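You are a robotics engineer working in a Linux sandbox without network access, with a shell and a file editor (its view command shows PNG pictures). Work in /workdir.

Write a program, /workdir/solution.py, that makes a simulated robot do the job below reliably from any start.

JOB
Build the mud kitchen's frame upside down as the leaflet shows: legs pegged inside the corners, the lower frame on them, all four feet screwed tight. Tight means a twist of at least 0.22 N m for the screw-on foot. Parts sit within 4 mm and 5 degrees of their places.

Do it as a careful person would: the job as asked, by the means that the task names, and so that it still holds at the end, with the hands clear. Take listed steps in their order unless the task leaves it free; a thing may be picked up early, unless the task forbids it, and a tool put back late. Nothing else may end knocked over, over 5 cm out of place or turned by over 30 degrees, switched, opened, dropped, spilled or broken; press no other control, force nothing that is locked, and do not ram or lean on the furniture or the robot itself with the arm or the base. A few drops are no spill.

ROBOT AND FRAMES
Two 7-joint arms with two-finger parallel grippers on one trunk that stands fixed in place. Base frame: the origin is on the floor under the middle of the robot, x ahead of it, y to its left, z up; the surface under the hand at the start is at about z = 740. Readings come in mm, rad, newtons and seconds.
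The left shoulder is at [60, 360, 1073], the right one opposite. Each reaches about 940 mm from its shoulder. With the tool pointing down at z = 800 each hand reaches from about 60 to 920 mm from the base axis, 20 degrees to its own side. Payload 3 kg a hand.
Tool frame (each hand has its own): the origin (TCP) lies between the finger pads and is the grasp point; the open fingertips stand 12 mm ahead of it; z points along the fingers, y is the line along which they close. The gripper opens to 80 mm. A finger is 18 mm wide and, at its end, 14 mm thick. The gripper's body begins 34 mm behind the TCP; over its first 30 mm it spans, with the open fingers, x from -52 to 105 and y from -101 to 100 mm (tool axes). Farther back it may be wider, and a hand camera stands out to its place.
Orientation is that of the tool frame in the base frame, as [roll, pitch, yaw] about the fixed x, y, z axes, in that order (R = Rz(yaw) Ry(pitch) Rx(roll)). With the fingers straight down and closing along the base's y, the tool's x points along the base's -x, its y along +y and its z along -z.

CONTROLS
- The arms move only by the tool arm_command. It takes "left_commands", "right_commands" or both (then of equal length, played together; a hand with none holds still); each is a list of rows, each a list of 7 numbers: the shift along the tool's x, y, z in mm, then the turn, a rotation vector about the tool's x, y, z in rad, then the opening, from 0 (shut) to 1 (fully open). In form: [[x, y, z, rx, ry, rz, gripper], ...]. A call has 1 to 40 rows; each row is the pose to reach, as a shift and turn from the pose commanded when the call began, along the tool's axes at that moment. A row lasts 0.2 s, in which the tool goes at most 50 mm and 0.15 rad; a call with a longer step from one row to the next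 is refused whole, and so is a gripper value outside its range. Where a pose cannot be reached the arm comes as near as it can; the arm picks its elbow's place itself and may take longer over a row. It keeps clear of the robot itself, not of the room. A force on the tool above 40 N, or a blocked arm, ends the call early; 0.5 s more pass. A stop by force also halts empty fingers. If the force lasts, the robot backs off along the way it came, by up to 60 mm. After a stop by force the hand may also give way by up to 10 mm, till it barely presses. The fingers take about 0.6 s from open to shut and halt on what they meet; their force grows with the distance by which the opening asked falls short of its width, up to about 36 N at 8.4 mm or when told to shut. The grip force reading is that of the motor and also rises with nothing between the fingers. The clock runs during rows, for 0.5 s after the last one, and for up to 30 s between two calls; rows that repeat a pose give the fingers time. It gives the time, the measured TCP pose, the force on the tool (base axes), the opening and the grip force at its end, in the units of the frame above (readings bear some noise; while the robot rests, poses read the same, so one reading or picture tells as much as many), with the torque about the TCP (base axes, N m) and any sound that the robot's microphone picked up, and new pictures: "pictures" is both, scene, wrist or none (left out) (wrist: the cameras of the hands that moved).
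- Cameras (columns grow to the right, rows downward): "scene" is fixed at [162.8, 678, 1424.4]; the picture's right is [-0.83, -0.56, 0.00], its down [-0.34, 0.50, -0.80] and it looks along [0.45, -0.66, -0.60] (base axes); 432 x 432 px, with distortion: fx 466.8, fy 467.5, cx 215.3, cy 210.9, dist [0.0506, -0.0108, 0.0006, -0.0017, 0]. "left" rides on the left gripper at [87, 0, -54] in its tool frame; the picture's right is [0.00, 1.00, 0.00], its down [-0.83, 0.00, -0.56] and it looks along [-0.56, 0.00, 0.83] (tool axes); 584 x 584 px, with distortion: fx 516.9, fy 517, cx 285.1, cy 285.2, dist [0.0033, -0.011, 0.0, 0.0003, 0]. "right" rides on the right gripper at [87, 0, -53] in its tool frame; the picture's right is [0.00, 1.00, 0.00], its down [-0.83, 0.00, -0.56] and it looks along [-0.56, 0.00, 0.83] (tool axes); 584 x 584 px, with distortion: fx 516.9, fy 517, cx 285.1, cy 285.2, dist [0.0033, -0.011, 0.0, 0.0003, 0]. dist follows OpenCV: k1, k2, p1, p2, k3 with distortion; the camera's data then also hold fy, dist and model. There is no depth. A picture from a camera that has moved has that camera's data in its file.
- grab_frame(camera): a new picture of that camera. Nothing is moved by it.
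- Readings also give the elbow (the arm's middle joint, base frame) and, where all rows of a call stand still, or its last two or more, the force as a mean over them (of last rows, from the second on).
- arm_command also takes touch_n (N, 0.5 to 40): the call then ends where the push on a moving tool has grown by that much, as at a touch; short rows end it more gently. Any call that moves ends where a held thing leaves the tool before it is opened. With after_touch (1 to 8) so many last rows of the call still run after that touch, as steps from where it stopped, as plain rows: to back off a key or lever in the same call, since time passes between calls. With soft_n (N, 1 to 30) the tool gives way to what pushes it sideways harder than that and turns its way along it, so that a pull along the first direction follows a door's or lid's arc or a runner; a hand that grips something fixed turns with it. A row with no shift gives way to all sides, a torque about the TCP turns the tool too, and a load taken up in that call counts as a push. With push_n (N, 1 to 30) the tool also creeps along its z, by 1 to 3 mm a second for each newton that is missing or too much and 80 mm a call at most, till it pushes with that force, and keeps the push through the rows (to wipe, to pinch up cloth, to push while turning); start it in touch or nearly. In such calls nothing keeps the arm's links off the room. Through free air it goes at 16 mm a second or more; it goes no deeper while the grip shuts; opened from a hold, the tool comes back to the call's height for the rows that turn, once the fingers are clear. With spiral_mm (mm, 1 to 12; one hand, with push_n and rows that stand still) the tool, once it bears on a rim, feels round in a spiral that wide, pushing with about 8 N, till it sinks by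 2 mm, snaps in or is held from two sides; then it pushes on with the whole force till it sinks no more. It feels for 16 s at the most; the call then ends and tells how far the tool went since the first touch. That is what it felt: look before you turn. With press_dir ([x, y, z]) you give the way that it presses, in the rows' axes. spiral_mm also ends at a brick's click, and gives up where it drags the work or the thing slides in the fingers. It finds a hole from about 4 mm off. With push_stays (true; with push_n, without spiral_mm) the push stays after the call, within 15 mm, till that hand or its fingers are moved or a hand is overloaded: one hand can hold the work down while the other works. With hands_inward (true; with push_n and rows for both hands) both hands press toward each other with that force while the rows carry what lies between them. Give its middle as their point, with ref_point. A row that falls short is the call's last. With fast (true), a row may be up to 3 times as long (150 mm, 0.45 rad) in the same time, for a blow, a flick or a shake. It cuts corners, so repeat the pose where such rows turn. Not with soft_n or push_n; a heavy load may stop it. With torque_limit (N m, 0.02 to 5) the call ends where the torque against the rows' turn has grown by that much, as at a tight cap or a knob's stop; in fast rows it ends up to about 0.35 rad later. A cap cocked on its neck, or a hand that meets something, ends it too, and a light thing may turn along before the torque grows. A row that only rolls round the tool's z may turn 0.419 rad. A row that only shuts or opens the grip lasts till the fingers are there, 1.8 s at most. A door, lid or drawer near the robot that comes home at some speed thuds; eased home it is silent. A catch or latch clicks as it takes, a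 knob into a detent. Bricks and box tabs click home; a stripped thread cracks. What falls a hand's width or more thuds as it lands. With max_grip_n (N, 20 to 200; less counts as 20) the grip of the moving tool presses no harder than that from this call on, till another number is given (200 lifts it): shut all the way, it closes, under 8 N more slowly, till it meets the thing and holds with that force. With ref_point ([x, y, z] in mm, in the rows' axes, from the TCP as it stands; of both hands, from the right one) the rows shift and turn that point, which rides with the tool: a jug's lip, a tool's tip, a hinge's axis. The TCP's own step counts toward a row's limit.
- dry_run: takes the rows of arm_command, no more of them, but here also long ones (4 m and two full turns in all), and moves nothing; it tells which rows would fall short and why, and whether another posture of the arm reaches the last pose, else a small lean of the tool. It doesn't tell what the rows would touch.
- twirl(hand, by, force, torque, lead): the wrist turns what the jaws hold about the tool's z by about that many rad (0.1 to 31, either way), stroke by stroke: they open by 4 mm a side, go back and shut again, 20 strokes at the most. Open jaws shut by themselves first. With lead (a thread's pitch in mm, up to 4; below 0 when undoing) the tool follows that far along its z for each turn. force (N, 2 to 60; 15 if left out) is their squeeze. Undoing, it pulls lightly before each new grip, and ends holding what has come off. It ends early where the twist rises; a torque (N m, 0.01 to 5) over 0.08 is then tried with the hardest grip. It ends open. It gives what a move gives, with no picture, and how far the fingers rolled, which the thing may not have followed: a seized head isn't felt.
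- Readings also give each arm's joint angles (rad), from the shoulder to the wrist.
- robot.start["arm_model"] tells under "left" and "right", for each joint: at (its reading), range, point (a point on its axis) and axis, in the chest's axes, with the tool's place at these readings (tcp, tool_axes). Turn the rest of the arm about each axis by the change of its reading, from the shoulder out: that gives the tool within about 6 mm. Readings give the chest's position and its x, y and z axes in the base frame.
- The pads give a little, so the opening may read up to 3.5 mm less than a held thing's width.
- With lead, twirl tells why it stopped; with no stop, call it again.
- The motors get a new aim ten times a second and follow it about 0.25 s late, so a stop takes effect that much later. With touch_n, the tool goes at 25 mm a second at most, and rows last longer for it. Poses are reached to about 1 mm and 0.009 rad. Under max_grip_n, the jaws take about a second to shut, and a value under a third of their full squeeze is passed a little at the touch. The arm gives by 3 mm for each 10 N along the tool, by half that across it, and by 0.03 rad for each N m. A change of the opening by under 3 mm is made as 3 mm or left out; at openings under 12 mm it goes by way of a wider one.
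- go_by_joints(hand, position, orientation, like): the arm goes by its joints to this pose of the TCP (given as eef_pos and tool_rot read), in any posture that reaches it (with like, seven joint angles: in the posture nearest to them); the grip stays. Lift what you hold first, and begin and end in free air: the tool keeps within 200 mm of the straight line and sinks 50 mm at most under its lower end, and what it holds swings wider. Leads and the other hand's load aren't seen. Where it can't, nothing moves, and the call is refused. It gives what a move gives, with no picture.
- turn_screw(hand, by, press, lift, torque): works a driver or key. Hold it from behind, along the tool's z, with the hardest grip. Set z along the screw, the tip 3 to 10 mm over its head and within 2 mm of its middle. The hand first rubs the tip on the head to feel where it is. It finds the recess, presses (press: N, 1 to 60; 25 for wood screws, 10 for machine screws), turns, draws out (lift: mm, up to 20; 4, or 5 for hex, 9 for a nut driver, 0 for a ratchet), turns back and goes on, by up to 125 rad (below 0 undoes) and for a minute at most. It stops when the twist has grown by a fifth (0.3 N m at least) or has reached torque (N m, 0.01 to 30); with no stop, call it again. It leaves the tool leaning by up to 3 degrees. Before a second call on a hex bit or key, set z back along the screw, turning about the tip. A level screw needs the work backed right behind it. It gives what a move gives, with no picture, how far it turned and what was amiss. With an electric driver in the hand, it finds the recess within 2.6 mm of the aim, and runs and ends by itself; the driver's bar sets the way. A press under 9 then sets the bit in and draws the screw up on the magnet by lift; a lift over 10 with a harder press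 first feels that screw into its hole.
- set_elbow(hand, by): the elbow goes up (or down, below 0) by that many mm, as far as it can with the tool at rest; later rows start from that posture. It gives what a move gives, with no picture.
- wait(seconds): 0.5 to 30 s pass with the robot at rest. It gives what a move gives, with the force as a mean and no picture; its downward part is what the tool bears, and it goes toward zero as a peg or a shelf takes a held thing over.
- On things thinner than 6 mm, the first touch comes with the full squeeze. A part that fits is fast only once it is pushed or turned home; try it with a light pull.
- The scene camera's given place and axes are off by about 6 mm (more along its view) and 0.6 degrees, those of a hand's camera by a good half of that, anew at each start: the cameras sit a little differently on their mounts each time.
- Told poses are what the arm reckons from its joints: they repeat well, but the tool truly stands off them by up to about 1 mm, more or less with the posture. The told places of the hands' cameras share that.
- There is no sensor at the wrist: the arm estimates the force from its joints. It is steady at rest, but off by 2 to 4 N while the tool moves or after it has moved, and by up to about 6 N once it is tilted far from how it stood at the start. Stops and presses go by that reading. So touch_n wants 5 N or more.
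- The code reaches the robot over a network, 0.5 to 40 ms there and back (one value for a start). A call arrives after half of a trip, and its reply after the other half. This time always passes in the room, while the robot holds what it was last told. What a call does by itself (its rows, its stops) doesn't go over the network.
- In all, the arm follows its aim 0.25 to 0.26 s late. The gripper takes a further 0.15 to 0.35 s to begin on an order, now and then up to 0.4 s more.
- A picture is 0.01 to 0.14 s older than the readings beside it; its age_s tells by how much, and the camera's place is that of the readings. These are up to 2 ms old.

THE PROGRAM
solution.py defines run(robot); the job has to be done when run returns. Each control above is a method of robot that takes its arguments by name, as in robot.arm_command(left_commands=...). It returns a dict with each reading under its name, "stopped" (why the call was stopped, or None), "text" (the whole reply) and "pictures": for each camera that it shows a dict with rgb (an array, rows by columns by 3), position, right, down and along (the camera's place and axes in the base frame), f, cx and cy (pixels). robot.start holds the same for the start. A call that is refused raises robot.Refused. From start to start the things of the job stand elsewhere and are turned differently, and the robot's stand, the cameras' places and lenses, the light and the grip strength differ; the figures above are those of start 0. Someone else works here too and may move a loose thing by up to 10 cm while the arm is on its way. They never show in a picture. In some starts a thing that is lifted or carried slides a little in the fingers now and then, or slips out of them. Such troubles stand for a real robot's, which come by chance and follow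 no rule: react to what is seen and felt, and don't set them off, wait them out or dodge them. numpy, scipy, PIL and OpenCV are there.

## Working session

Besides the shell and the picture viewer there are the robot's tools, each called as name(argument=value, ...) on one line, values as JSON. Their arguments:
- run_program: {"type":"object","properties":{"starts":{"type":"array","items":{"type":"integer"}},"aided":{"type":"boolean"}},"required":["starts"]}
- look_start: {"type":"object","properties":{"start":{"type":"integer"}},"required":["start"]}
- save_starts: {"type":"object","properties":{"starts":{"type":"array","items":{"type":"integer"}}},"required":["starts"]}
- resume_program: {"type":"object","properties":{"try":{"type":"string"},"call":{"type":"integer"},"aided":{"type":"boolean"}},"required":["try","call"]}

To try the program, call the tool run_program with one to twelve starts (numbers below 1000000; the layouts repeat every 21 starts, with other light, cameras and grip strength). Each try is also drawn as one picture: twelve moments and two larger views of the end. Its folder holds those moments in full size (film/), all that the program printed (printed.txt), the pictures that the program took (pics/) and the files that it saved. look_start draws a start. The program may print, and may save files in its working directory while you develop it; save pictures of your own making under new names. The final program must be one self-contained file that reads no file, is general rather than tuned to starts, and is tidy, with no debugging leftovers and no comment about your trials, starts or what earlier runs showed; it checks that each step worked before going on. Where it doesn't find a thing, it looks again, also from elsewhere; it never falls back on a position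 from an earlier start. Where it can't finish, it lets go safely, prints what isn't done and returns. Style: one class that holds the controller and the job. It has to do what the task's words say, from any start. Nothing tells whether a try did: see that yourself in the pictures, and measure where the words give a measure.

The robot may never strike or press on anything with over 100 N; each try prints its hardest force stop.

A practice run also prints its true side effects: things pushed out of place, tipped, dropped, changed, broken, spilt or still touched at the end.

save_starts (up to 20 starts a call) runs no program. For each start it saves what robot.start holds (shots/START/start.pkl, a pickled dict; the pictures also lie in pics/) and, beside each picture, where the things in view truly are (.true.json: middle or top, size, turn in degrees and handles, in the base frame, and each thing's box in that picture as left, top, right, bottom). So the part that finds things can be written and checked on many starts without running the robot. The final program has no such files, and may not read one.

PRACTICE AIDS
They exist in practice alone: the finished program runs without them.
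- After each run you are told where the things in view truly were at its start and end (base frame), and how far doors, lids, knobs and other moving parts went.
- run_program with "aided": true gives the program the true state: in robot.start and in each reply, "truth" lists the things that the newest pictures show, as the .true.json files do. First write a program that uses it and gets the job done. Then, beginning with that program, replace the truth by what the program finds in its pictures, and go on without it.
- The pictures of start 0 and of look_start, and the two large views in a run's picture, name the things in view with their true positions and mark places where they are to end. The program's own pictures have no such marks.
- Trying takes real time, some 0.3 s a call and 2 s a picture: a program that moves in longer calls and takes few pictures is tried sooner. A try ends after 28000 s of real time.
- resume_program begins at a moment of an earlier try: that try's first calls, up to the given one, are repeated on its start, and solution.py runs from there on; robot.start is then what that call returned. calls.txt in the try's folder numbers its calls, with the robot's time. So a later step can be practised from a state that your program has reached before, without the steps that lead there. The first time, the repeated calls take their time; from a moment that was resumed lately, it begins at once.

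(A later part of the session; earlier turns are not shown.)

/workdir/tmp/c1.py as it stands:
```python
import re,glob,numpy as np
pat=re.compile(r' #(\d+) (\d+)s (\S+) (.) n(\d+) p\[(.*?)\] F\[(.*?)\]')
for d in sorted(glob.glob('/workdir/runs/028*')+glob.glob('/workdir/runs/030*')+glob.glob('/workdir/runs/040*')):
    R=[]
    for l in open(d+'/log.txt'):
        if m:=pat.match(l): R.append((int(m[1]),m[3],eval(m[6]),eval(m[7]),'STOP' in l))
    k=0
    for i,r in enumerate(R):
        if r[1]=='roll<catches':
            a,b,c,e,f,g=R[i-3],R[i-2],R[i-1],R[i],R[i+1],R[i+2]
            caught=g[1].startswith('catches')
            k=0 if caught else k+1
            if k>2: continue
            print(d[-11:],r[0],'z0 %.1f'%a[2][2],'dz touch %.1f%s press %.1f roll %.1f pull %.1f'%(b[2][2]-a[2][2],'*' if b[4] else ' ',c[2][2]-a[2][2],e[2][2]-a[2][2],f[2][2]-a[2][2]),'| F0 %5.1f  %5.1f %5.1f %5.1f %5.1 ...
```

```bash
cd /workdir; python3 tmp/c1.py | cut -c1-150 | head -150
```

```text
028_start21 447 z0 966.7 dz touch -6.3* press -6.4 roll -7.3 pull -3.4 | F0  -1.3   -0.7   1.6   3.2  -8.8 CAUGHT
028_start21 505 z0 967.3 dz touch -6.2* press -6.2 roll -7.4 pull -3.4 | F0  -2.4    1.4   3.3   3.4 -10.4 CAUGHT
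028_start21 565 z0 967.0 dz touch -6.7* press -6.7 roll -7.5 pull -4.1 | F0   0.9   -0.5   1.4   3.1 -10.0 CAUGHT
028_start21 625 z0 967.6 dz touch -5.2* press -5.3 roll -6.5 pull -2.6 | F0   0.5    0.4   2.3   3.9 -10.9 CAUGHT
028_start26 482 z0 968.4 dz touch -7.1* press -7.1 roll -8.1 pull -4.0 | F0   1.7    0.9   3.5   0.2 -12.6 CAUGHT
028_start26 559 z0 967.2 dz touch -6.3* press -6.3 roll -7.7 pull -4.1 | F0   1.9   -0.2   1.8   1.4 -10.6 CAUGHT
028_start26 660 z0 966.9 dz touch -6.3* press -6.3 roll -7.6 pull -4.2 | F0   1.9   -1.2   1.2   1.7 -12.3 CAUGHT
028_start26 720 z0 969.4 dz touch -7.5* press -7.5 roll -8.8 pull -4.8 | F0   2.8    0.9   3.3   2.0 -12.6 CAUGHT
028_start31 439 z0 967.9 dz touch -7.0* press -7.3 roll -8.2 pull -5.0 | F0  -1.3   -1.1   1.5   2.0  -7.9 CAUGHT
028_start31 516 z0 967.9 dz touch -6.4* press -6.4 roll -7.7 pull -5.2 | F0   2.2    0.7   3.1   1.2 -12.6 CAUGHT
028_start31 575 z0 966.4 dz touch -5.7* press -5.7 roll -6.9 pull -3.2 | F0  -1.0    0.0   2.5   3.5 -10.8 CAUGHT
028_start31 635 z0 967.6 dz touch -6.4* press -6.4 roll -7.5 pull -3.6 | F0   2.2    0.1   2.5   3.4 -12.7 CAUGHT
028_start32 429 z0 968.0 dz touch -6.6* press -6.6 roll -7.5 pull -3.3 | F0   0.2    0.8   3.7   3.3 -11.5 CAUGHT
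028_start32 489 z0 968.1 dz touch -6.9* press -6.9 roll -7.7 pull -4.3 | F0   1.9   -0.8   1.4   1.6 -15.0 CAUGHT
028_start32 548 z0 966.5 dz touch -5.7* press -5.8 roll -6.9 pull -3.3 | F0   0.4   -2.3   0.3   1.2 -13.2 CAUGHT
028_start32 606 z0 985.0 dz touch -3.4  press -4.5 roll -6.2 pull 3.6 | F0   0.0   -0.6   0.1   0.4   0.6 no
028_start32 608 z0 980.5 dz touch -1.7  press 8.1 roll 7.8 pull 27.8 | F0   0.1    0.3   0.5   0.0   0.5 no
028_start32 1243 z0 966.5 dz touch -5.7* press -5.7 roll -6.7 pull -4.9 | F0  -1.2    0.7   3.0   3.6 -10.6 CAUGHT
028_start33 405 z0 965.3 dz touch -5.0* press -5.0 roll -6.0 pull -1.8 | F0   0.9    0.9   3.3   3.2 -10.0 CAUGHT
028_start33 509 z0 970.5 dz touch -6.9* press -6.9 roll -8.1 pull -3.4 | F0   2.6    2.0   3.6   0.9 -12.2 CAUGHT
028_start33 568 z0 968.0 dz touch -6.0* press -6.0 roll -7.1 pull -4.7 | F0   0.7    1.3   3.3   3.1 -11.0 CAUGHT
028_start33 628 z0 968.9 dz touch -5.4* press -5.4 roll -6.9 pull -3.6 | F0   1.5   -1.5   1.2   3.2 -11.8 CAUGHT
028_start34 607 z0 967.6 dz touch -6.7* press -6.7 roll -7.7 pull -4.1 | F0   1.8    0.6   3.2   3.3 -11.0 CAUGHT
028_start34 665 z0 966.5 dz touch -6.3* press -6.3 roll -7.5 pull -4.0 | F0   1.2    0.6   3.1   2.9 -12.0 CAUGHT
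028_start34 740 z0 967.4 dz touch -7.5* press -7.6 roll -8.5 pull -5.3 | F0   0.4    1.4   3.7   2.3 -10.0 CAUGHT
028_start34 800 z0 968.0 dz touch -6.1* press -6.1 roll -7.0 pull -4.8 | F0   0.1    1.4   3.8   3.3 -10.0 CAUGHT
028_start35 415 z0 968.2 dz touch -7.4* press -7.4 roll -8.2 pull -3.7 | F0   2.5   -0.7   1.7   0.8 -11.3 CAUGHT
028_start35 474 z0 967.1 dz touch -6.6* press -6.6 roll -7.7 pull -3.5 | F0   1.2   -0.6   1.9   1.8  -9.9 CAUGHT
028_start35 532 z0 967.9 dz touch -6.6* press -6.6 roll -7.5 pull -4.4 | F0   1.5    0.8   2.7   1.4 -11.5 CAUGHT
028_start35 592 z0 967.3 dz touch -5.4* press -5.4 roll -6.6 pull -3.0 | F0   0.5    0.4   3.0   2.7 -10.8 CAUGHT
028_start38 494 z0 967.5 dz touch -7.0* press -7.1 roll -8.3 pull -4.7 | F0  -1.0    0.4   2.3   2.7 -10.1 CAUGHT
028_start38 695 z0 966.3 dz touch -5.7* press -5.8 roll -6.8 pull -2.4 | F0   0.5    0.0   2.9   2.6 -12.2 CAUGHT
028_start38 754 z0 965.1 dz touch -5.8* press -5.9 roll -7.0 pull -4.3 | F0  -0.3    1.1   3.3   2.1 -12.0 CAUGHT
028_start38 829 z0 967.3 dz touch -6.6* press -6.6 roll -7.8 pull -3.9 | F0   0.1   -1.5  -0.2   0.9 -11.9 CAUGHT
028_start39 447 z0 966.2 dz touch -5.7* press -5.9 roll -7.0 pull -2.7 | F0   0.2   -0.2   2.3   3.4 -11.5 CAUGHT
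028_start39 507 z0 966.8 dz touch -5.5  press -5.5 roll -6.7 pull -4.5 | F0   4.3    3.8   4.6   6.8  -5.1 no
028_start39 509 z0 961.3 dz touch -1.2  press 1.0 roll 2.1 pull 22.9 | F0   8.9    2.2  -9.7 -11.3  -7.2 no
028_start39 517 z0 967.3 dz touch -5.7* press -5.7 roll -7.0 pull -2.9 | F0   2.7   -0.1   2.2   1.6 -11.5 CAUGHT
028_start39 576 z0 967.1 dz touch -5.9* press -5.9 roll -6.6 pull -3.1 | F0   1.0    0.0   1.8   0.9 -13.6 CAUGHT
028_start39 651 z0 966.2 dz touch -5.1* press -5.2 roll -6.5 pull -3.1 | F0   0.2    0.3   3.1   3.4 -10.3 CAUGHT
028_start40 472 z0 968.2 dz touch -7.2* press -7.2 roll -7.9 pull -4.1 | F0  -1.3    0.8   2.9   3.7  -9.1 CAUGHT
028_start40 549 z0 967.9 dz touch -6.7* press -6.8 roll -7.8 pull -3.9 | F0  -3.4    3.8   6.0   4.6  -8.0 CAUGHT
028_start40 608 z0 967.8 dz touch -6.3* press -6.3 roll -7.6 pull -4.1 | F0  -1.8    0.4   2.6   3.2 -11.5 CAUGHT
028_start40 666 z0 967.2 dz touch -6.4* press -6.4 roll -7.6 pull -3.5 | F0  -0.2    0.5   3.3   4.4 -13.1 CAUGHT
030_start54 497 z0 965.7 dz touch -5.9* press -6.0 roll -7.0 pull -3.3 | F0  -1.2    0.0   2.6   3.4  -9.0 CAUGHT
030_start54 558 z0 967.4 dz touch -6.4* press -6.4 roll -7.6 pull -3.2 | F0   0.4    2.3   4.5   3.9  -9.9 CAUGHT
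030_start54 618 z0 966.8 dz touch -6.1* press -6.1 roll -7.1 pull -4.6 | F0  -1.1    0.1   2.3   2.9 -11.4 CAUGHT
030_start54 678 z0 967.6 dz touch -6.0* press -6.0 roll -7.1 pull -2.7 | F0   1.9    1.0   3.7   1.7 -14.5 CAUGHT
030_start56 420 z0 966.4 dz touch -5.8* press -5.8 roll -6.8 pull -3.1 | F0  -0.3    0.3   2.5   3.0  -9.7 CAUGHT
030_start56 483 z0 967.3 dz touch -6.6* press -6.6 roll -7.7 pull -3.7 | F0   1.4   -1.3   1.8   1.2 -14.3 CAUGHT
030_start56 544 z0 970.8 dz touch -7.1* press -7.1 roll -8.2 pull -4.2 | F0  -0.3    0.2   4.2   3.3  -9.9 CAUGHT
030_start56 617 z0 969.0 dz touch -6.9* press -6.9 roll -7.8 pull -4.3 | F0   0.3    0.3   2.4   4.5 -12.5 CAUGHT
040_start58 420 z0 966.7 dz touch -5.9* press -6.0 roll -7.1 pull -2.9 | F0   1.2   -0.5   1.8   2.5 -10.8 CAUGHT
040_start58 488 z0 966.6 dz touch -6.4* press -6.4 roll -7.6 pull -4.3 | F0   2.5   -0.5   1.8  -0.1 -13.2 CAUGHT
040_start58 562 z0 967.9 dz touch -6.8* press -6.8 roll -7.9 pull -3.2 | F0   0.9    0.9   3.6   4.5 -10.3 CAUGHT
040_start58 675 z0 971.8 dz touch -5.6* press -5.6 roll -7.0 pull -3.3 | F0   2.6   -0.2   2.1   2.5 -13.1 CAUGHT
040_start59 430 z0 966.0 dz touch -6.1* press -6.1 roll -7.1 pull -3.5 | F0   0.1   -0.8   1.4   3.0  -8.8 CAUGHT
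040_start59 490 z0 967.6 dz touch -7.1  press -7.2 roll -8.2 pull -7.0 | F0  -0.6    4.3   5.7   7.6  -5.2 no
040_start59 501 z0 968.9 dz touch -5.5* press -5.9 roll -5.9 pull 0.5 | F0 -10.0   -0.8   0.1   5.4  -1.9 no
040_start60 517 z0 968.1 dz touch -6.3* press -6.4 roll -7.7 pull -3.0 | F0   1.0   -0.1   2.1   3.8 -10.5 CAUGHT
040_start60 578 z0 966.6 dz touch -5.7* press -5.7 roll -6.7 pull -2.4 | F0   1.3    0.1   2.5   2.4  -9.7 CAUGHT
040_start60 639 z0 966.7 dz touch -6.0* press -6.0 roll -7.2 pull -4.7 | F0   0.3    0.0   2.6   4.5  -9.5 CAUGHT
040_start60 701 z0 968.8 dz touch -5.6* press -5.6 roll -7.5 pull -3.6 | F0   1.2    0.4   2.0   4.5 -11.1 CAUGHT
040_start61 373 z0 967.4 dz touch -6.6* press -6.7 roll -8.1 pull -3.6 | F0   0.1    1.5   4.0   1.8  -8.9 CAUGHT
040_start61 436 z0 968.3 dz touch -6.7* press -6.7 roll -8.0 pull -3.6 | F0   0.1   -0.6   1.9   1.4 -11.3 CAUGHT
040_start61 496 z0 968.3 dz touch -3.9* press -3.9 roll -5.3 pull -1.3 | F0   0.2   -2.1   1.9   2.3 -13.1 CAUGHT
040_start61 557 z0 967.3 dz touch -6.7* press -6.7 roll -7.8 pull -4.5 | F0   0.5    0.9   3.5   1.6 -12.0 CAUGHT
040_start64 644 z0 969.0 dz touch -7.4* press -7.4 roll -8.4 pull -5.2 | F0  -0.7    1.2   3.0   1.7 -10.0 CAUGHT
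040_start64 702 z0 967.9 dz touch -7.1* press -7.1 roll -8.0 pull -4.3 | F0  -0.9    0.1   2.7   3.4 -12.3 CAUGHT
040_start64 762 z0 968.1 dz touch -7.2* press -7.2 roll -8.1 pull -4.7 | F0   0.5    0.6   2.9   2.2 -10.5 CAUGHT
040_start65 497 z0 967.0 dz touch -5.7  press -5.7 roll -6.6 pull -4.3 | F0   0.5    3.8   5.5   4.5  -4.1 no
040_start65 508 z0 968.5 dz touch -3.7* press -3.8 roll -4.3 pull 3.6 | F0  -7.4   -1.3   1.6   1.3  -2.8 no
040_start66 427 z0 967.6 dz touch -6.3* press -6.4 roll -7.4 pull -3.6 | F0   2.1    0.7   2.5   1.8 -10.5 CAUGHT
040_start66 488 z0 968.4 dz touch -6.8* press -6.8 roll -7.9 pull -4.0 | F0   2.7   -0.9   1.8   2.7 -10.7 CAUGHT
040_start66 547 z0 966.6 dz touch -6.4* press -6.5 roll -7.5 pull -3.6 | F0  -0.7    1.3   3.7   2.3  -8.9 CAUGHT
040_start66 605 z0 967.5 dz touch -6.8* press -6.8 roll -7.8 pull -4.5 | F0   0.1    2.3   4.5   5.3 -10.1 CAUGHT
040_start67 433 z0 969.7 dz touch -7.2* press -7.3 roll -8.3 pull -4.6 | F0  -2.4    0.8   2.6   4.1  -8.0 CAUGHT
040_start67 493 z0 966.9 dz touch -6.1* press -6.1 roll -7.1 pull -3.0 | F0  -2.0    2.2   3.9   4.5  -9.8 CAUGHT
040_start67 554 z0 966.4 dz touch -6.8* press -6.9 roll -7.9 pull -4.8 | F0   0.1    1.7   3.6   1.2 -12.3 CAUGHT
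040_start67 615 z0 967.3 dz touch -6.7* press -6.7 roll -7.9 pull -3.1 | F0   0.4    0.3   2.5   3.3 -10.2 CAUGHT
040_start68 436 z0 967.4 dz touch -5.6* press -5.7 roll -6.8 pull -2.7 | F0   0.9   -1.0   1.6   3.4  -8.5 CAUGHT
040_start68 501 z0 966.0 dz touch -5.5* press -5.9 roll -6.7 pull -3.5 | F0   0.4   -0.3   1.7   2.9  -9.6 CAUGHT
040_start68 568 z0 967.0 dz touch -6.1* press -6.1 roll -7.2 pull -4.7 | F0   1.7    0.0   2.0   2.3 -12.6 CAUGHT
040_start68 628 z0 968.0 dz touch -6.9* press -6.9 roll -8.0 pull -4.4 | F0   0.4    2.1   4.6   3.3 -11.9 CAUGHT
040_start69 479 z0 967.0 dz touch -5.6* press -5.6 roll -6.7 pull -2.3 | F0   0.0    0.8   3.3   4.8  -9.8 CAUGHT
040_start69 540 z0 966.1 dz touch -5.7* press -5.7 roll -6.8 pull -3.3 | F0   0.1   -0.9   1.2   2.3 -12.2 CAUGHT
040_start69 614 z0 967.8 dz touch -5.7* press -5.7 roll -7.1 pull -3.7 | F0  -0.1   -0.3   2.1   2.0 -11.6 CAUGHT
040_start69 688 z0 966.8 dz touch -5.4* press -5.5 roll -6.9 pull -5.2 | F0  -0.8   -1.1   1.0   2.4 -11.1 CAUGHT
040_start70 536 z0 966.5 dz touch -5.9* press -5.9 roll -6.9 pull -3.6 | F0  -0.1    0.5   2.5   1.9 -10.7 CAUGHT
040_start70 610 z0 967.4 dz touch -6.6* press -6.6 roll -7.5 pull -4.5 | F0   1.4    0.9   3.3   2.5 -11.7 CAUGHT
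040_start70 722 z0 967.1 dz touch -5.9* press -5.9 roll -7.4 pull -3.5 | F0  -0.9    0.0   2.9   1.7 -11.6 CAUGHT
040_start70 848 z0 968.2 dz touch -5.9* press -5.9 roll -7.1 pull -2.9 | F0   2.0   -2.3  -0.2   0.5 -13.4 CAUGHT
```

```bash
cd /workdir; cat tmp/c2.py; python3 tmp/c2.py | cut -c1-170 | grep -v "^$" | head -150
```

```text
import re,glob,numpy as np
pat=re.compile(r' #(\d+) (\d+)s (\S+) (.) n(\d+) p\[(.*?)\] F\[(.*?)\]')
tot=0
for d in sorted(glob.glob('/workdir/runs/028*')+glob.glob('/workdir/runs/030*')+glob.glob('/workdir/runs/040*')):
    R=[]
    for l in open(d+'/log.txt'):
        if m:=pat.match(l):
            s=re.search(r'STOP row (\d+)',l); R.append((int(m[1]),m[3],eval(m[6]),eval(m[7]),int(s[1]) if s else 0,int(m[5]),"'touch_n': 12" in l))
    for i,r in enumerate(R):
        if r[1]=='carry<fit_leg' and r[6]:
            tot+=1; seq=[r]
            for x in R[i+1:i+6]:
                if x[1] in('carry<fit_leg','fit_leg<fit_next'): seq.append(x)
                else: break
            if r[4] or len(seq)>2:
                if d.endswith('63') and r[0]>200: continue
                print(d[-11:],r[0],' | '.join(f"{x[4]}/{x[5]} z{x[2][2]:.0f} F{x[3]}" for x in seq))
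print(tot)
040_start63 128 18/23 z970 F(0.9, 1.8, -1.8) | 5/13 z960 F(1.1, -1.2, -0.6) | 3/10 z960 F(-0.4, 2.0, -1.9) | 3/10 z953 F(1.4, -1.8, -6.8) | 0/5 z997 F(-1.5, -0.5, -9.0)
124
```

```bash
cd /workdir; sed -n '186,222p' runs/040_start63/log.txt | cut -c1-330; ls runs/040_start63 | grep -v pkl
```

```text
STATE 114
 #115 190s look_at<inspect l n3 p[729.4, 98.5, 1049.1] F[0.6, 1.5, -0.6] w79.8 q[ 0.2  0.6  0.3  1.3 -0.1  1.3 -1.1]    
 #116 look l look_at<inspect<inspect
    fit frame [ 641.03 -121.41  739.99] d[-0.09 -0.32  0.01] r[0.   0.   0.08] q0.94 n321
    fit leg [730.44  25.33 748.18] d[ 0.33 -1.4  -1.77] r[-0.24  0.21  0.14] q0.92 n129
INSPECT leg [148.5 -88.5  10. ] [-1.4  -0.34 -1.77]
STATE 116
PICK leg left [543.43 366.93 740.06] tilt 0 ease 30
 #117 193s go<hover l n11 p[519.0, 371.8, 1018.9] F[1.4, 0.7, 0.2] w49.7 q[-0.  -0.2  0.   2.4  0.   0.9 -0.2]    
 #118 look l hover<pick<pick
    fit leg [544.54 366.36 740.03] d[ 1.11 -0.57 -0.02] r[-0.05 -0.02  0.83] q0.89 n168
 #119 194s go<pick l n2 p[545.3, 366.9, 947.8] F[0.5, 0.4, -1.4] w49.7 q[-0.   0.   0.   2.4 -0.   0.7 -0.2]    
 #120 195s pick<pick l n2 p[544.4, 367.3, 928.3] F[1.6, 1.5, -0.3] w49.7 q[-0.   0.   0.   2.4 -0.   0.7 -0.2]    
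 #121 197s pick<pick l n3 p[544.4, 367.4, 907.3] F[0.5, 2.9, 0.7] w49.7 q[-0.   0.1  0.   2.4 -0.   0.6 -0.2] {'touch_n': 12}   
 #122 199s set_jaws<pick l n1 p[544.5, 367.5, 907.4] F[-1.4, 1.7, 1.0] w29.6 q[-0.   0.1  0.   2.4 -0.   0.6 -0.2] {'max_grip_n': 200}   
 #123 200s pick<pick l n3 p[544.3, 366.8, 939.3] F[-1.3, 1.3, -1.8] w29.6 q[-0.   0.   0.   2.4  0.   0.7 -0.2]    
 #124 look l check_load<pick<pick
    fit leg [545.66 366.05 770.99] d[ 1.33  0.39 -0.94] r[-0.21  0.18 -0.25] q0.98 n121
    fit leg [545.68 366.06 770.93] d[ 1.35  0.39 -1.  ] r[-0.21  0.19 -0.22] q0.98 n121
 #125 204s go<bring l n16 p[519.9, 61.0, 994.7] F[-0.6, 2.3, -0.5] w29.6 q[ 0.3 -0.   0.3  2.4  0.2  0.5 -1.1]    
 #126 look l check_load<bring<fit_leg
    fit leg [554.8   23.19 835.07] d[-0.95 -0.33  0.7 ] r[-0.26  0.26  0.29] q0.99 n121
    fit leg [554.77  23.21 835.12] d[-0.97 -0.31  0.76] r[-0.27  0.25  0.25] q0.98 n120
    fit frame [ 640.09 -119.96  739.96] d[-0.94  1.45 -0.03] r[ 0.    0.01 -0.01] q0.78 n173
 #127 204s carry<fit_leg l n1 p[520.1, 62.8, 974.5] F[-0.2, 0.8, 0.9] w29.6 q[ 0.3  0.   0.3  2.4  0.1  0.4 -1.1]    
 #128 208s carry<fit_leg l n23 p[536.9, 49.8, 969.9] F[0.9, 1.8, -1.8] w29.6 q[ 0.3  0.1  0.2  2.2 -0.   0.7 -1. ] {'touch_n': 12}  STOP row 18 (left hand): F changed by as much as was asked; the commanded pose now lies on the row's line, as far a 
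 #129 210s carry<fit_leg l n13 p[540.1, 44.7, 960.1] F[1.1, -1.2, -0.6] w29.6 q[ 0.3  0.2  0.2  2.2 -0.1  0.7 -1. ] {'touch_n': 8}  STOP row 5 (left hand): F changed by as much as was asked; the commanded pose now lies on the row's line, as far al 
 #130 211s carry<fit_leg l n10 p[541.1, 44.2, 959.5] F[-0.4, 2.0, -1.9] w29.6 q[ 0.3  0.2  0.2  2.2 -0.   0.7 -1. ] {'touch_n': 8}  STOP row 3 (left hand): F changed by as much as was asked; the commanded pose now lies on the row's line, as far al 
 #131 212s carry<fit_leg l n10 p[541.7, 44.0, 952.9] F[1.4, -1.8, -6.8] w29.6 q[ 0.3  0.2  0.2  2.1 -0.1  0.7 -1. ] {'touch_n': 8}  STOP row 3 (left hand): F changed by as much as was asked; the commanded pose now lies on the row's line, as far al 
 #132 214s fit_leg<fit_next l n5 p[541.3, 44.1, 997.2] F[-1.5, -0.5, -9.0] w29.9 q[ 0.3  0.1  0.2  2.1 -0.   0.9 -1. ]    
 #133 215s go<bring l n3 p[581.8, 62.5, 994.1] F[-0.5, 1.4, -1.1] w29.9 q[ 0.2  0.3  0.2  1.9  0.3  1.  -1.2]    
 #134 look l check_load<bring<fit_leg
    fit leg [546.6   37.96 831.91] d[-4.26 14.08 -2.13] r[ 5.07  1.38 -0.64] q0.95 n116
    fit leg [546.44  38.58 831.43] d[-4.41 14.7  -2.61] r[ 5.42  1.37 -0.84] q1.00 n122
    fit frame [ 642.57 -116.52  739.97] d[2.49 3.44 0.01] r[-0.   -0.   -0.04] q0.35 n46
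    fit frame [ 644.63 -116.78  739.96] d[ 4.55  3.18 -0.01] r[ 0.    0.   -0.47] q0.41 n50
SETBACK 134 the frame isn't where it was fit_next>fit_leg>see_frame
calls.txt
film
film.png
log.txt
pics
printed.txt
solution.py
```

```bash
cd /workdir; cat src/20_vision.py src/30_find.py
```

```text
    # ---------------------------------------------------------------- pictures and edge fitting

    def make_view(self, hand, picture):
        rgb = np.ascontiguousarray(picture['rgb'][:, :, :3])
        axes = np.array([picture['right'], picture['down'], picture['along']], float).T
        left, _, right = np.linalg.svd(axes)
        lens = np.array([picture['f'], picture.get('fy', picture['f']), picture['cx'], picture['cy']], float)
        return Record(hand=hand, rgb=rgb, image=cv2.GaussianBlur(rgb, (0, 0), 0.6),
                      told_p=np.array(picture['position'], float), told_R=left @ right, lens=lens,
                      dist=np.array(picture.get('dist', np.zeros(5)), float), offset=np.zeros(6),
                      hands={h: (*self.tool(h), self.width(h)) for h in HANDS}, labels=None)

    def camera(self, view):
        """The camera's pose, corrected by what is known of its mount."""
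        fix = self.mount[view.hand] + view.offset
        return view.told_p + view.told_R @ fix[:3], view.told_R @ turn(fix[3:])

    def project(self, view, points):
        """Pixels and depths of points."""
        p, R = self.camera(view)
        local = (points - p) @ R
        depth = local[..., 2]
        xy = np.clip(local[..., :2] / np.maximum(depth, 1.0)[..., None], -2, 2)
        x, y = xy[..., 0], xy[..., 1]
        k1, k2, p1, p2, _ = view.dist
        r2 = np.minimum(x * x + y * y, 1.0)
        gain = 1 + k1 * r2 + k2 * r2 * r2
        bent = np.stack([x * gain + 2 * p1 * x * y + p2 * (r2 + 2 * x * x),
                         y * gain + p1 * (r2 + 2 * y * y) + 2 * p2 * x * y], -1)
        return bent * view.lens[:2] + view.lens[2:], depth

    def in_picture(self, view, pixels, depth, border=3):
        rows, columns = view.rgb.shape[:2]
        return (depth > 25) & np.all((pixels > border) & (pixels < np.array([columns, rows]) - 1 - border), -1)

    @staticmethod
    def behind(solids, p, R, points, eye, margin):
        """Which points the solids at this pose, grown by margin, hide from the eye."""
        points, eye = (points - p) @ R, (eye - p) @ R
        hidden = np.zeros(len(points), bool)
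        for solid in solids:
            start = points @ solid.normals.T - solid.offsets - margin
            rate = eye @ solid.normals.T - solid.offsets - margin - start
            cross = -start / np.where(np.abs(rate) < 1e-9, 1e-9, rate)
            enter = np.where(rate <= -1e-9, cross, 0).max(1).clip(0)
            hidden |= enter < np.where(rate > -1e-9, cross, 1).min(1).clip(max=1)
        return hidden

    def hidden(self, view, points, part=None, others=None):
        """Which points are hidden by the hands, by other parts or by their own part."""
        eye = self.camera(view)[0]
        hidden = np.zeros(len(points), bool)
        if not len(points):
            return hidden
        for hand, (p, R, width) in view.hands.items():
            solids = hand_solids(round(width - 3))
            hidden |= self.behind(solids[:4] if hand == view.hand else solids, p, R, points, eye, 2.0)
        for other in self.parts if others is None else others:
            model = SHAPES[other.kind]
            if other is not part and self.behind([model.bounds], other.p, other.R, points, eye, 0.7).any():
                hidden |= self.behind(model.solids, other.p, other.R, points, eye, 0.7)
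        if part is not None:
            hidden |= self.behind(SHAPES[part.kind].solids, part.p, part.R, points, eye, -0.15)
        return hidden

    def visible_edges(self, view, part, others=None):
        """Points on the part's edges that the view shows, with the edges' directions."""
        model = SHAPES[part.kind]
        eye = (self.camera(view)[0] - part.p) @ part.R
        points, tangents, first, second = model.samples.transpose(1, 0, 2)
        sight = unit(eye - points)
        faces = np.array([(sight * first).sum(1), (sight * second).sum(1)])
        facing = faces.max(0) > 0.05
        if part.kind == 'foot':
            facing &= faces.min(0) < 0
        points, tangents = [points[facing]], [tangents[facing]]
        for solid in model.solids:
            if solid.smooth:
                low, high = (half.mean(0) for half in np.split(solid.corners, 2))
                axis, radius = solid.normals[-1], solid.offsets[0] - low @ solid.normals[0] + 0.03
                towards = eye - low - axis * ((eye - low) @ axis)
                lean = min(0.9, radius / np.linalg.norm(towards))
                line = low + (high - low) * np.linspace(0.1, 0.9, int(np.linalg.norm(high - low) / 2.5))[:, None]
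                for side in (1, -1):
                    spoke = unit(towards) * lean + side * np.sqrt(1 - lean ** 2) * np.cross(axis, unit(towards))
                    points.append(line + radius * spoke)
                    tangents.append(np.tile(axis, (len(line), 1)))
        points, tangents = np.vstack(points), np.vstack(tangents)
        world = points @ part.R.T + part.p
        shown = self.in_picture(view, *self.project(view, world), border=6)
        shown[shown] = ~self.hidden(view, world[shown], part, others)
        return points[shown], tangents[shown]

    def match_edges(self, view, part, reach, others=None):
        """Looks across each modelled edge, up to reach pixels, for the edge in the picture."""
        points, tangents = self.visible_edges(view, part, others)
        world = points @ part.R.T + part.p
        pixels, depth = self.project(view, world)
        zoom = np.clip(300 / np.median(depth), 1, 3) if len(points) else 1
        reach *= zoom
        along = unit(self.project(view, world + tangents @ part.R.T * 0.5)[0] - pixels)
        across = along[:, ::-1] * (1, -1)
        steps = np.arange(-np.ceil(reach) - 1.5, np.ceil(reach) + 1.6, 0.5)
        match = Record(view=view, part=part, points=points, tangents=tangents, across=across, zoom=zoom,
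                       target=pixels, weight=np.zeros(0))
        if not len(points):
            return match
        profile = 0
        for shift in (-1, 0, 1):
            where = (pixels + shift * along)[:, None] + across[:, None] * steps[:, None]
            profile += cv2.remap(view.image, where.astype(np.float32), None, cv2.INTER_LINEAR,
                                 borderMode=cv2.BORDER_REPLICATE) / 3.0
        change = profile[:, 2:] - profile[:, :-2]
        level = profile[:, 1:-1].mean(2, keepdims=True)
        tint = change - change.mean(2, keepdims=True)
        slope = np.sqrt((change ** 2).mean(2) + 4 * (tint ** 2).mean(2)) * np.sqrt(128 / (level[..., 0] + 20))
        middle = slope[:, 1:-1]
        peak = (middle >= slope[:, :-2]) & (middle > slope[:, 2:])
        best = (peak * np.sqrt(middle) * np.exp(-0.5 * (steps[2:-2] / reach) ** 2 / 0.6)).argmax(1)
        row = np.arange(len(points))
        before, top, after = slope[row, best], slope[row, best + 1], slope[row, best + 2]
        offset = steps[best + 2] + 0.25 * ((before - after) / np.minimum(before - 2 * top + after, -1e-3)).clip(-2, 2)
        match.target = pixels + across * offset[:, None]
        match.weight = peak[row, best] * np.clip((top - 3) / 12, 0, 1) / zoom
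        return match

    def edge_errors(self, match):
        world = match.points @ match.part.R.T + match.part.p
        return world, ((self.project(match.view, world)[0] - match.target) * match.across).sum(1)

    def fit(self, parts, views, spreads, reaches=(6, 3, 2), others=None, cameras=False):
        """Moves the parts until their edges lie on those in the views, and rates each part's fit.

        A spread tells how far its part may stray from where it is now: three shifts and three turns
        in base axes, or their covariance. With cameras, the cameras' mounts are fitted too.
        """
        blocks = [np.diag(np.square(s)) if np.ndim(s) == 1 else s for s in spreads]
        if cameras:
            blocks += [np.diag(np.square([3, 3, 3, 0.005, 0.005, 0.005]))] * 2
            blocks += [np.diag(np.square([0.4, 0.4, 0.4, 0.0004, 0.0004, 0.0004]))] * len(views)
        size = 6 * len(blocks)
        prior = np.zeros((size, size))
        for i, block in enumerate(blocks):
            prior[6 * i:6 * i + 6, 6 * i:6 * i + 6] = np.linalg.inv(block)
        state = np.zeros((len(blocks), 6))
        if cameras:
            state[len(parts):] = [self.mount[h] for h in HANDS] + [v.offset for v in views]
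        for reach in reaches:
            matches = [(i, k, self.match_edges(view, part, reach, others))
                       for i, part in enumerate(parts) for k, view in enumerate(views)]
            for scale in (0.6, 0.4, 0.3, 0.25):
                normal, gradient = prior.copy(), prior @ state.ravel()
                for i, k, match in matches:
                    if len(match.points) < 4:
                        continue
                    world, error = self.edge_errors(match)
                    eye, R = self.camera(match.view)
                    local = (world - eye) @ R
                    pull = match.across * match.view.lens[:2] / local[:, 2:]
                    pull = np.c_[pull, -(pull * local[:, :2]).sum(1) / local[:, 2]]
                    jacobian = np.c_[pull @ R.T, np.cross(world - match.part.p, pull @ R.T)]
                    used = [i]
                    if cameras:
                        by_camera = -np.c_[pull, np.cross(local, pull)]
                        jacobian = np.c_[jacobian, by_camera, by_camera]
                        used += [len(parts) + HANDS.index(match.view.hand), len(parts) + 2 + k]
                    weight = match.weight / (1 + (error / (scale * reach * match.zoom)) ** 2) ** 2
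                    index = (6 * np.array(used)[:, None] + np.arange(6)).ravel()
                    normal[np.ix_(index, index)] += jacobian.T @ (jacobian * weight[:, None])
                    gradient[index] += jacobian.T @ (weight * error)
                step = -np.linalg.solve(normal, gradient).reshape(-1, 6)
                state += step
                for part, move in zip(parts, step):
                    part.p, part.R = part.p + move[:3], turn(move[3:]) @ part.R
                if cameras:
                    self.mount = dict(zip(HANDS, state[len(parts):].copy()))
                    for view, offset in zip(views, state[len(parts) + 2:].copy()):
                        view.offset = offset
        for i, part in enumerate(parts):
            own = [match for j, _, match in matches if j == i]
            good = np.concatenate([(np.abs(self.edge_errors(m)[1]) < 1.2 * m.zoom) & (m.weight * m.zoom > 0.1)
                                   for m in own])
            lengthwise = np.concatenate([np.abs(m.tangents[:, 0]) > 0.99 for m in own])
            split = 'rail' in part.kind and min(lengthwise.sum(), (~lengthwise).sum()) >= 4
            groups = [good[lengthwise], good[~lengthwise]] if split else [good]
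            part.support, part.quality = int(good.sum()), min(group.sum() / max(len(group), 1) for group in groups)

    # ---------------------------------------------------------------- finding things by colour

    @staticmethod
    def tints(image):
        """Green over red, green over blue and brightness, all as logarithms."""
        red, green, blue = np.moveaxis(np.log(image.astype(np.float32) + 6), -1, 0)
        return np.stack([green - red, green - blue, green], -1)

    def learn_table_colour(self, views):
        for hand in HANDS:
            tints = np.vstack([self.tints(v.image[::6, ::6]).reshape(-1, 3) for v in views if v.hand == hand])
            self.table_tint[hand] = np.median(tints[(tints[:, 0] > 0.08) & (tints[:, 1] > 0.02)], 0)

    def labels(self, view):
        """Each pixel's colour class. The fingers are left out."""
        if view.labels is None:
            over_red, over_blue, light = np.moveaxis(self.tints(view.image) - self.table_tint[view.hand], -1, 0)
            warm = (over_blue - over_red > 0.16) | (view.image[..., 0] > 251)
            view.labels = np.select([(over_red > -0.13) & (over_blue > -0.12), over_red < -0.8, warm, light < -0.45],
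                                    [GREEN, RED, WOOD, BLACK], PALE).astype(np.uint8)
            p, R, width = view.hands[view.hand]
            view.labels[self.outline(view, hand_solids(width)[:4], p, R, 14)] = UNKNOWN
        return view.labels

    def outline(self, view, solids, p, R, grow):
        """The pixels that the solids cover, grown by some."""
        mask = np.zeros(view.image.shape[:2], np.uint8)
        for solid in solids:
            pixels, depth = self.project(view, solid.corners @ R.T + p)
            if depth.min() > 10:
                hull = cv2.convexHull(pixels.round().astype(np.int32))
                cv2.fillConvexPoly(mask, hull, 1)
                cv2.polylines(mask, [hull], True, 1, 2 * grow + 1)
        return mask > 0

    def unexplained(self, view, parts, shadows=True):
        """The colour classes without what these parts account for, the frame's dark shadows too if asked."""
        labels = self.labels(view).copy()
        for part in parts:
            for solid, colour in LOOKS[part.kind]:
                covered = self.outline(view, [solid], part.p, part.R, 2)
                shaded = (labels == BLACK) & (shadows and part.kind == 'frame')
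                labels[covered & ((labels == colour) | shaded)] = UNKNOWN
        return labels

    def labels_at(self, view, labels, points):
        pixels, depth = self.project(view, points)
        shown = self.in_picture(view, pixels, depth, 0)
        column, row = np.moveaxis((pixels * shown[..., None]).round().astype(int), -1, 0)
        return labels[row, column] * shown

    def evidence(self, views, labels, points, colour):
        """How surely something of this colour fills each point: no view may see the table through it."""
        seen = np.array([self.labels_at(view, own, points) for view, own in zip(views, labels)])
        votes = (seen > GREEN if colour is None else seen == colour).sum(0)
        if colour != GREEN:
            votes -= 2 * (seen == GREEN).sum(0)
        return (votes.clip(0) / ((seen != UNKNOWN).sum(0) + 0.3)).astype(np.float32)

    @staticmethod
    def grid(xs, ys, z, cell=CELL):
        x, y = np.meshgrid(np.arange(xs[0], xs[1] + 0.1, cell), np.arange(ys[0], ys[1] + 0.1, cell))
        return np.stack([x, y, np.full(x.shape, z)], -1)

    def candidates(self, kind, rest, views, known, count, ground=TABLE):
        """The likeliest poses of a part that rests at the height of the ground, turned by rest; best first."""
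        corners = SHAPES[kind].corners @ rest.T
        origin = Z * (ground - corners[:, 2].min())
        half = int(np.linalg.norm(corners[:, :2], axis=1).max() / CELL) + 6
        area = np.array(self.table_area) + np.array([-half, half]) * CELL
        labels = [self.unexplained(view, known, ground == TABLE) for view in views]
        layers = []
        for level in np.arange(ground + 10, origin[2] + corners[:, 2].max() - 5, 45):
< truncated lines 261-285 >
        points = (middle + (solid.corners - middle) * np.linspace(0, 0.7, 6)[:, None, None]).reshape(-1, 3)
        points = points @ part.R.T + part.p
        for view in views:
            seen = self.labels_at(view, self.labels(view), points)
            shown = (seen != UNKNOWN) & ~self.hidden(view, points, others=[k for k in known if k is not part])
            marks.append((seen[shown] == colour) | (seen[shown] == PALE) & (colour == WOOD))
        marks = np.concatenate(marks)
        return marks.sum() / max(len(marks), 1), len(marks)

    def resting(self, kind, views, known):
        """Parts of this kind that the views show resting on the table, besides the known ones."""
        count = COUNT[kind] - len(self.of_kind(kind)) + 4
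        tried = [part for rest in RESTS[kind] for part in self.candidates(kind, rest, views, known, count)]
        tried += [self.end_for_end(part) for part in tried if abs(part.R[2, 2]) < 0.5 and kind != 'foot']
        return [part for part in tried if self.clearance(part, known) > -12 and self.confirm(part, views, known)]

    def perched(self, views):
        """Missing pegs and feet that the views show on top of other parts."""
        tried = [part for kind in self.missing() if kind in ('peg', 'foot') for rest in RESTS[kind] for level in PERCHES
                 for part in self.candidates(kind, rest, views, self.parts, 3, TABLE + level)]
        return [part for part in tried if self.clearance(part, self.parts) < 12
                and self.confirm(part, views, self.parts, ANYHOW) and part.quality > 0.6]

    @staticmethod
    def end_for_end(part):
        """The part turned half round about the vertical through its body's middle."""
        middle = part.p + part.R @ LOOKS[part.kind][0][0].corners.mean(0)
        half_turn = turn(Z * np.pi)
        return Record(kind=part.kind, p=middle + half_turn @ (part.p - middle), R=half_turn @ part.R)

    def strange_lines(self, view):
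        """The ends of the picture's straight edges along wood that no known part accounts for."""
        ends = cv2.createLineSegmentDetector().detect(cv2.cvtColor(view.rgb, cv2.COLOR_RGB2GRAY))[0].reshape(-1, 2, 2)
        strange = cv2.dilate((self.labels(view) == WOOD).astype(np.uint8), np.ones((7, 7)))
        for part in self.parts:
            if part.kind == 'leaflet':
                strange[self.outline(view, SHAPES[part.kind].solids, part.p, part.R, 0)] = 0
            points, tangents = self.visible_edges(view, part)
            dashes = self.project(view, part.p + (points[:, None] + tangents[:, None] * [[-4], [4]]) @ part.R.T)[0]
            cv2.polylines(strange, dashes.round().astype(np.int32), False, 0, 4)
        return ends[cv2.remap(strange, points_on(ends).astype(np.float32), None, cv2.INTER_NEAREST).mean(1) > 0.6]

    def on_lines(self, views, charts, points, tangents):
        """The share of the views in which each point lies on a charted line of its own direction."""
        hits, shown = 0, 4
        for view, chart in zip(views, charts):
            ahead = self.project(view, points + tangents)[0] - self.project(view, points)[0]
            seen = self.labels_at(view, chart, points)
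            hits += (seen > 1) & (np.abs(wrap(seen - np.arctan2(ahead[..., 1], ahead[..., 0]), np.pi)) < 0.08)
            shown += seen > 0
        return hits / shown

    def strange_edges(self, views):
        """The clearest straight edges in space that no known part accounts for, and each view's chart of such lines."""
        charts, fans, edges, distinct = [], [], [], []
        for view in views:
            ends, (eye, R) = self.strange_lines(view), self.camera(view)
            charts.append(np.ones(view.rgb.shape[:2], np.float32))
            for a, b in ends:
                cv2.line(charts[-1], a.round().astype(int), b.round().astype(int), float(heading(b - a) + 2 * np.pi), 2)
            ends = (ends[np.linalg.norm(ends[:, 1] - ends[:, 0], axis=1) > 40] - view.lens[2:]) / view.lens[:2]
            fans.append((eye, unit(np.concatenate([ends, np.ones_like(ends[..., :1])], -1) @ R.T)))
        for (eye, rays), (other_eye, bounds) in itertools.permutations(fans, 2):
            planes = np.cross(bounds[:, 0], bounds[:, 1])
            ends = eye + rays * (planes @ (other_eye - eye) / (rays @ planes.T)).transpose(2, 0, 1)[..., None]
            sight = ends.mean(2) - other_eye
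            ends = ends[(np.cross(bounds[:, None, 0], sight) * np.cross(sight, bounds[:, None, 1])).sum(-1) > 0]
            edges.append(ends[np.all((ends[..., 2] > TABLE + 7) & (ends[..., 2] < TABLE + 230), 1)])
        edges = np.concatenate(edges)
        middles, lengths = edges.mean(1), np.linalg.norm(edges[:, 1] - edges[:, 0], axis=1)
        within = np.max([depth_in(SHAPES[part.kind].solids, (middles - part.p) @ part.R) for part in self.parts], 0)
        kept = (lengths > 50) & (lengths < 340) & (within < -5) & (depth_in([self.table_top], middles) > 0)
        edges, lengths = edges[kept], lengths[kept]
        support = self.on_lines(views, charts, points_on(edges), unit(edges[:, 1:] - edges[:, :1])).sum(1)
        for edge in edges[np.argsort(-support * np.sqrt(lengths))[:400]]:
            if all(np.linalg.norm(np.cross(edge - a, unit(b - a)), axis=1).max() > 8 for a, b in distinct):
                distinct.append(edge)
        return distinct[:12], charts

    def leaning(self, kinds, views):
        """Legs and rails of these kinds that the views show in any pose, also on top of other things."""
        edges, charts = self.strange_edges(views) if kinds else ([], [])
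        found = []
        for kind in kinds:
            body, (points, tangents) = LOOKS[kind][0][0].corners, SHAPES[kind].samples[::2, :2].transpose(1, 0, 2)
            tried = []
            for edge, way, rest, side, end in itertools.product(edges, (1, -1), LYING[kind], (1, -1), (1, 0, -1)):
                run = way * (edge[1] - edge[0])
                across = unit(np.cross(Z, run))
                axes, half = np.c_[unit(run), across, np.cross(unit(run), across)], np.ptp(body @ rest.T, axis=0) / 2
                middle = edge.mean(0) - axes @ (end * (half[0] - np.linalg.norm(run) / 2), side * half[1], half[2])
                tried.append(Record(kind=kind, p=middle - axes @ rest @ body.mean(0), R=axes @ rest))
            if tried:
                support = self.on_lines(views, charts, np.array([points @ part.R.T + part.p for part in tried]),
                                        np.array([tangents @ part.R.T for part in tried])).sum(1)
                found += [tried[i] for i in np.argsort(-support)[:16]]
        return [part for part in found if self.confirm(part, views, self.parts, ANYHOW) and part.quality > 0.6]

    def confirm(self, part, views, known, spread=ON_TABLE):
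        """Fits a resting part to the views, and tells whether they bear it out."""
        others = [other for other in known if other is not part]
        tries = []
        for yaw in (0, 30, -30) if part.kind == 'leg' and part.R[2, 2] > 0.9 else (0,):
            tries.append(Record(kind=part.kind, p=part.p, R=turn(Z * yaw * DEG) @ part.R))
            round_foot = part.kind == 'foot' and abs(part.R[2, 2]) > 0.9
            self.fit(tries[-1:], views, [spread[:5] + [1e-5 if round_foot else 0.1]], (8, 5, 3, 2), others)
            if tries[-1].quality > 0.75:
                break
        best = max(tries, key=lambda tried: tried.quality)
        if (best.quality < 0.45 or best.support < 20 or self.clearance(best, others) < -TOUCHING
                or self.height(best) < -3 or self.agreement(best, views, others)[0] < 0.6):
            return False
        vars(part).update(vars(best))
        return True

    @staticmethod
    def height(part):
        """How far the part's lowest corner is over the table."""
        return (SHAPES[part.kind].corners @ part.R[2]).min() + part.p[2] - TABLE

    def clearance(self, part, others):
        if not others:
            return np.inf
        return gaps(blocks_at(SHAPES[part.kind].blocks, part.p[None], part.R[None]), self.obstacles(parts=others))[0]

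    def learn_table_top(self, views):
        places = self.grid(*WORKSPACE, TABLE, 6.0)
        green = self.evidence(views, [self.labels(view) for view in views], places, GREEN) > 0.55
        regions, _ = ndimage.label(ndimage.binary_opening(green, iterations=3))
        sizes = np.bincount(regions.ravel())
        sizes[0] = 0
        outline = cv2.convexHull(places[sizes[regions] > 0.1 * sizes.max()][:, :2].astype(np.float32))[:, 0]
        self.table_top = prism(outline, 0, 2 * TABLE)
        self.table_area = list(zip(outline.min(0), outline.max(0)))

    def first_sight(self, views):
        """Finds the parts by colour and learns from them how the cameras sit."""
        self.learn_table_colour(views)
        self.learn_table_top(views)
        for kind, count in COUNT.items():
            for part in self.candidates(kind, np.eye(3), views, self.parts, count + 3):
                if part.score > 0.5 and self.clearance(part, self.parts) > -8 and len(self.of_kind(kind)) < count:
                    self.parts.append(part)
        self.fit(self.parts, views, [ON_TABLE] * len(self.parts), (14, 10, 7, 5, 3, 2), cameras=True)
        for leaflet in self.candidates('leaflet', np.eye(3), views, [], 1):
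            leaflet.R = turn(Z * wrap(heading(leaflet.R[:, 0]), np.pi))
            self.fit([leaflet], views, [ON_TABLE], (16, 12, 8, 5, 3))
            self.parts.append(leaflet)

    def take_stock(self, views):
        """Brings all poses up to date, and searches the table for what isn't where it was."""
        first = not self.parts
        if first:
            self.first_sight(views)
        self.adopt_frame(views)
        doubtful = []
        for part in self.loose():
            confirmed = self.confirm(part, views, self.parts)
            if not confirmed or part.quality < 0.65:
                self.parts.remove(part)
                doubtful += [part] * confirmed
        while self.adopt(doubtful + self.search(views)) or self.adopt(self.perched(views)):
            pass
        if first:
            parts = self.loose() + [self.frame]
            self.fit(parts, views, [ON_TABLE] * len(parts), (3, 2), cameras=True)
        for part in self.loose('leg') + self.loose('foot'):
            self.orient(part, views)

    def search(self, views):
        """What the views show of the missing parts; each may come up several times."""
        found = [part for kind in self.missing() for part in self.resting(kind, views, self.parts)]
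        return found + self.leaning([kind for kind in self.missing() if kind in LYING], views)

    def adopt(self, found):
        """Takes the clearest of the found parts for the missing ones. Tells whether there were any."""
        added = []
        for part in sorted(found, key=lambda part: -part.quality):
            if (part.kind in self.missing() and self.clearance(part, self.parts) > -TOUCHING
                    and (not added or part.kind not in LYING or part.quality > added[0].quality - 0.2)):
                self.parts.append(part)
                added.append(part)
        return bool(added)

    def missing(self):
        return [kind for kind, count in COUNT.items() if len(self.of_kind(kind)) < count]

    def adopt_frame(self, views):
        """Measures or finds the frame, keeps it the same way round as before, and checks what should sit in it."""
        for frame in self.of_kind('frame'):
            if not self.confirm(frame, views, self.loose() + self.of_kind('leaflet')):
                self.parts.remove(frame)
        if not self.of_kind('frame'):
            self.parts += sorted(self.resting('frame', views, []), key=lambda frame: frame.quality)[-1:]
        if not self.of_kind('frame'):
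            raise Setback('the frame is not to be seen')
        before, self.frame = self.frame, self.of_kind('frame')[0]
        if before is not None and self.frame.R[:, 0] @ before.R[:, 0] < 0:
            self.frame.R = self.frame.R @ turn(Z * np.pi)
        self.settle()
        for seat in self.seats:
            if seat.part and self.agreement(seat.part, views, self.parts)[0] < 0.4:
                self.parts.remove(seat.part)
                seat.part, seat.done = None, False

    def settle(self):
        """Lets the fitted parts follow the frame."""
        for seat in self.seats:
            if seat.part:
                seat.part.p, seat.part.R = pose_in(self.frame, seat.p, seat.R)

    def orient(self, part, views):
        """Turns a leg's or a foot's pose so that its hole is on the faces where the views show one."""
        if part.kind == 'leg':
            holes = [self.hole_evidence(part, views, 15 * face + LEG_HOLE * Z, face, Z) for face in (X, -X, Y, -Y)]
            if sum(holes[2:]) > sum(holes[:2]):
                part.R = part.R @ turn(Z * np.pi / 2)
        elif self.hole_evidence(part, views, FOOT_HEIGHT * Z, Z, X) > self.hole_evidence(part, views, 0 * Z, -Z, X):
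            part.p, part.R = pose_in(part, FOOT_HEIGHT * Z, FLIPPED)

    def hole_evidence(self, part, views, centre, normal, beside):
        """Above zero if the views show a dark spot at this point of a part's face, below if they show none."""
        spots = np.array([(0, 0), (-1.5, 0), (1.5, 0), (0, -1.5), (0, 1.5), (0, -13), (0, -10), (0, 10), (0, 13)])
        points = pose_in(part, centre + spots @ [np.cross(beside, normal), beside], part.R)[0]
        evidence = 0.0
        for view in views:
            pixels, depth = self.project(view, points)
            facing = unit(self.camera(view)[0] - points[0]) @ part.R @ normal
            if facing > 0.2 and np.all(self.in_picture(view, pixels, depth) & ~self.hidden(view, points, part)):
                column, row = pixels.round().astype(int).T
                light = view.image[row, column].mean(1)
                darkness = 1 - light[:5].min() / max(np.median(light[5:]), 1)
                evidence += facing * np.clip(darkness - 0.2, -0.2, 0.2)
        return evidence

    def stud_tip(self, view, expected):
        """Finds a stud's flat end near where it is expected: an even disc that differs from all around it."""
        places = expected + self.grid((-10, 10), (-10, 10), 0, 0.25).reshape(-1, 3)
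        spokes = turn(Z * np.arange(16)[:, None] * np.pi / 8) @ X
        points = places[:, None] + np.concatenate([spokes * radius for radius in (1.2, 2.6, 3.5)])
        colours = cv2.remap(view.image, self.project(view, points)[0].astype(np.float32), None, cv2.INTER_LINEAR)
        contrast = np.linalg.norm(colours - colours[:, :32].mean(1, keepdims=True), axis=2)
        score = np.quantile(contrast[:, 32:], 0.25, axis=1) / (contrast[:, :32].mean(1) + 3)
        return places[score.argmax()] if score.max() > 2.3 else expected

    def of_kind(self, kind, parts=None):
        return [part for part in (self.parts if parts is None else parts) if part.kind == kind]
```

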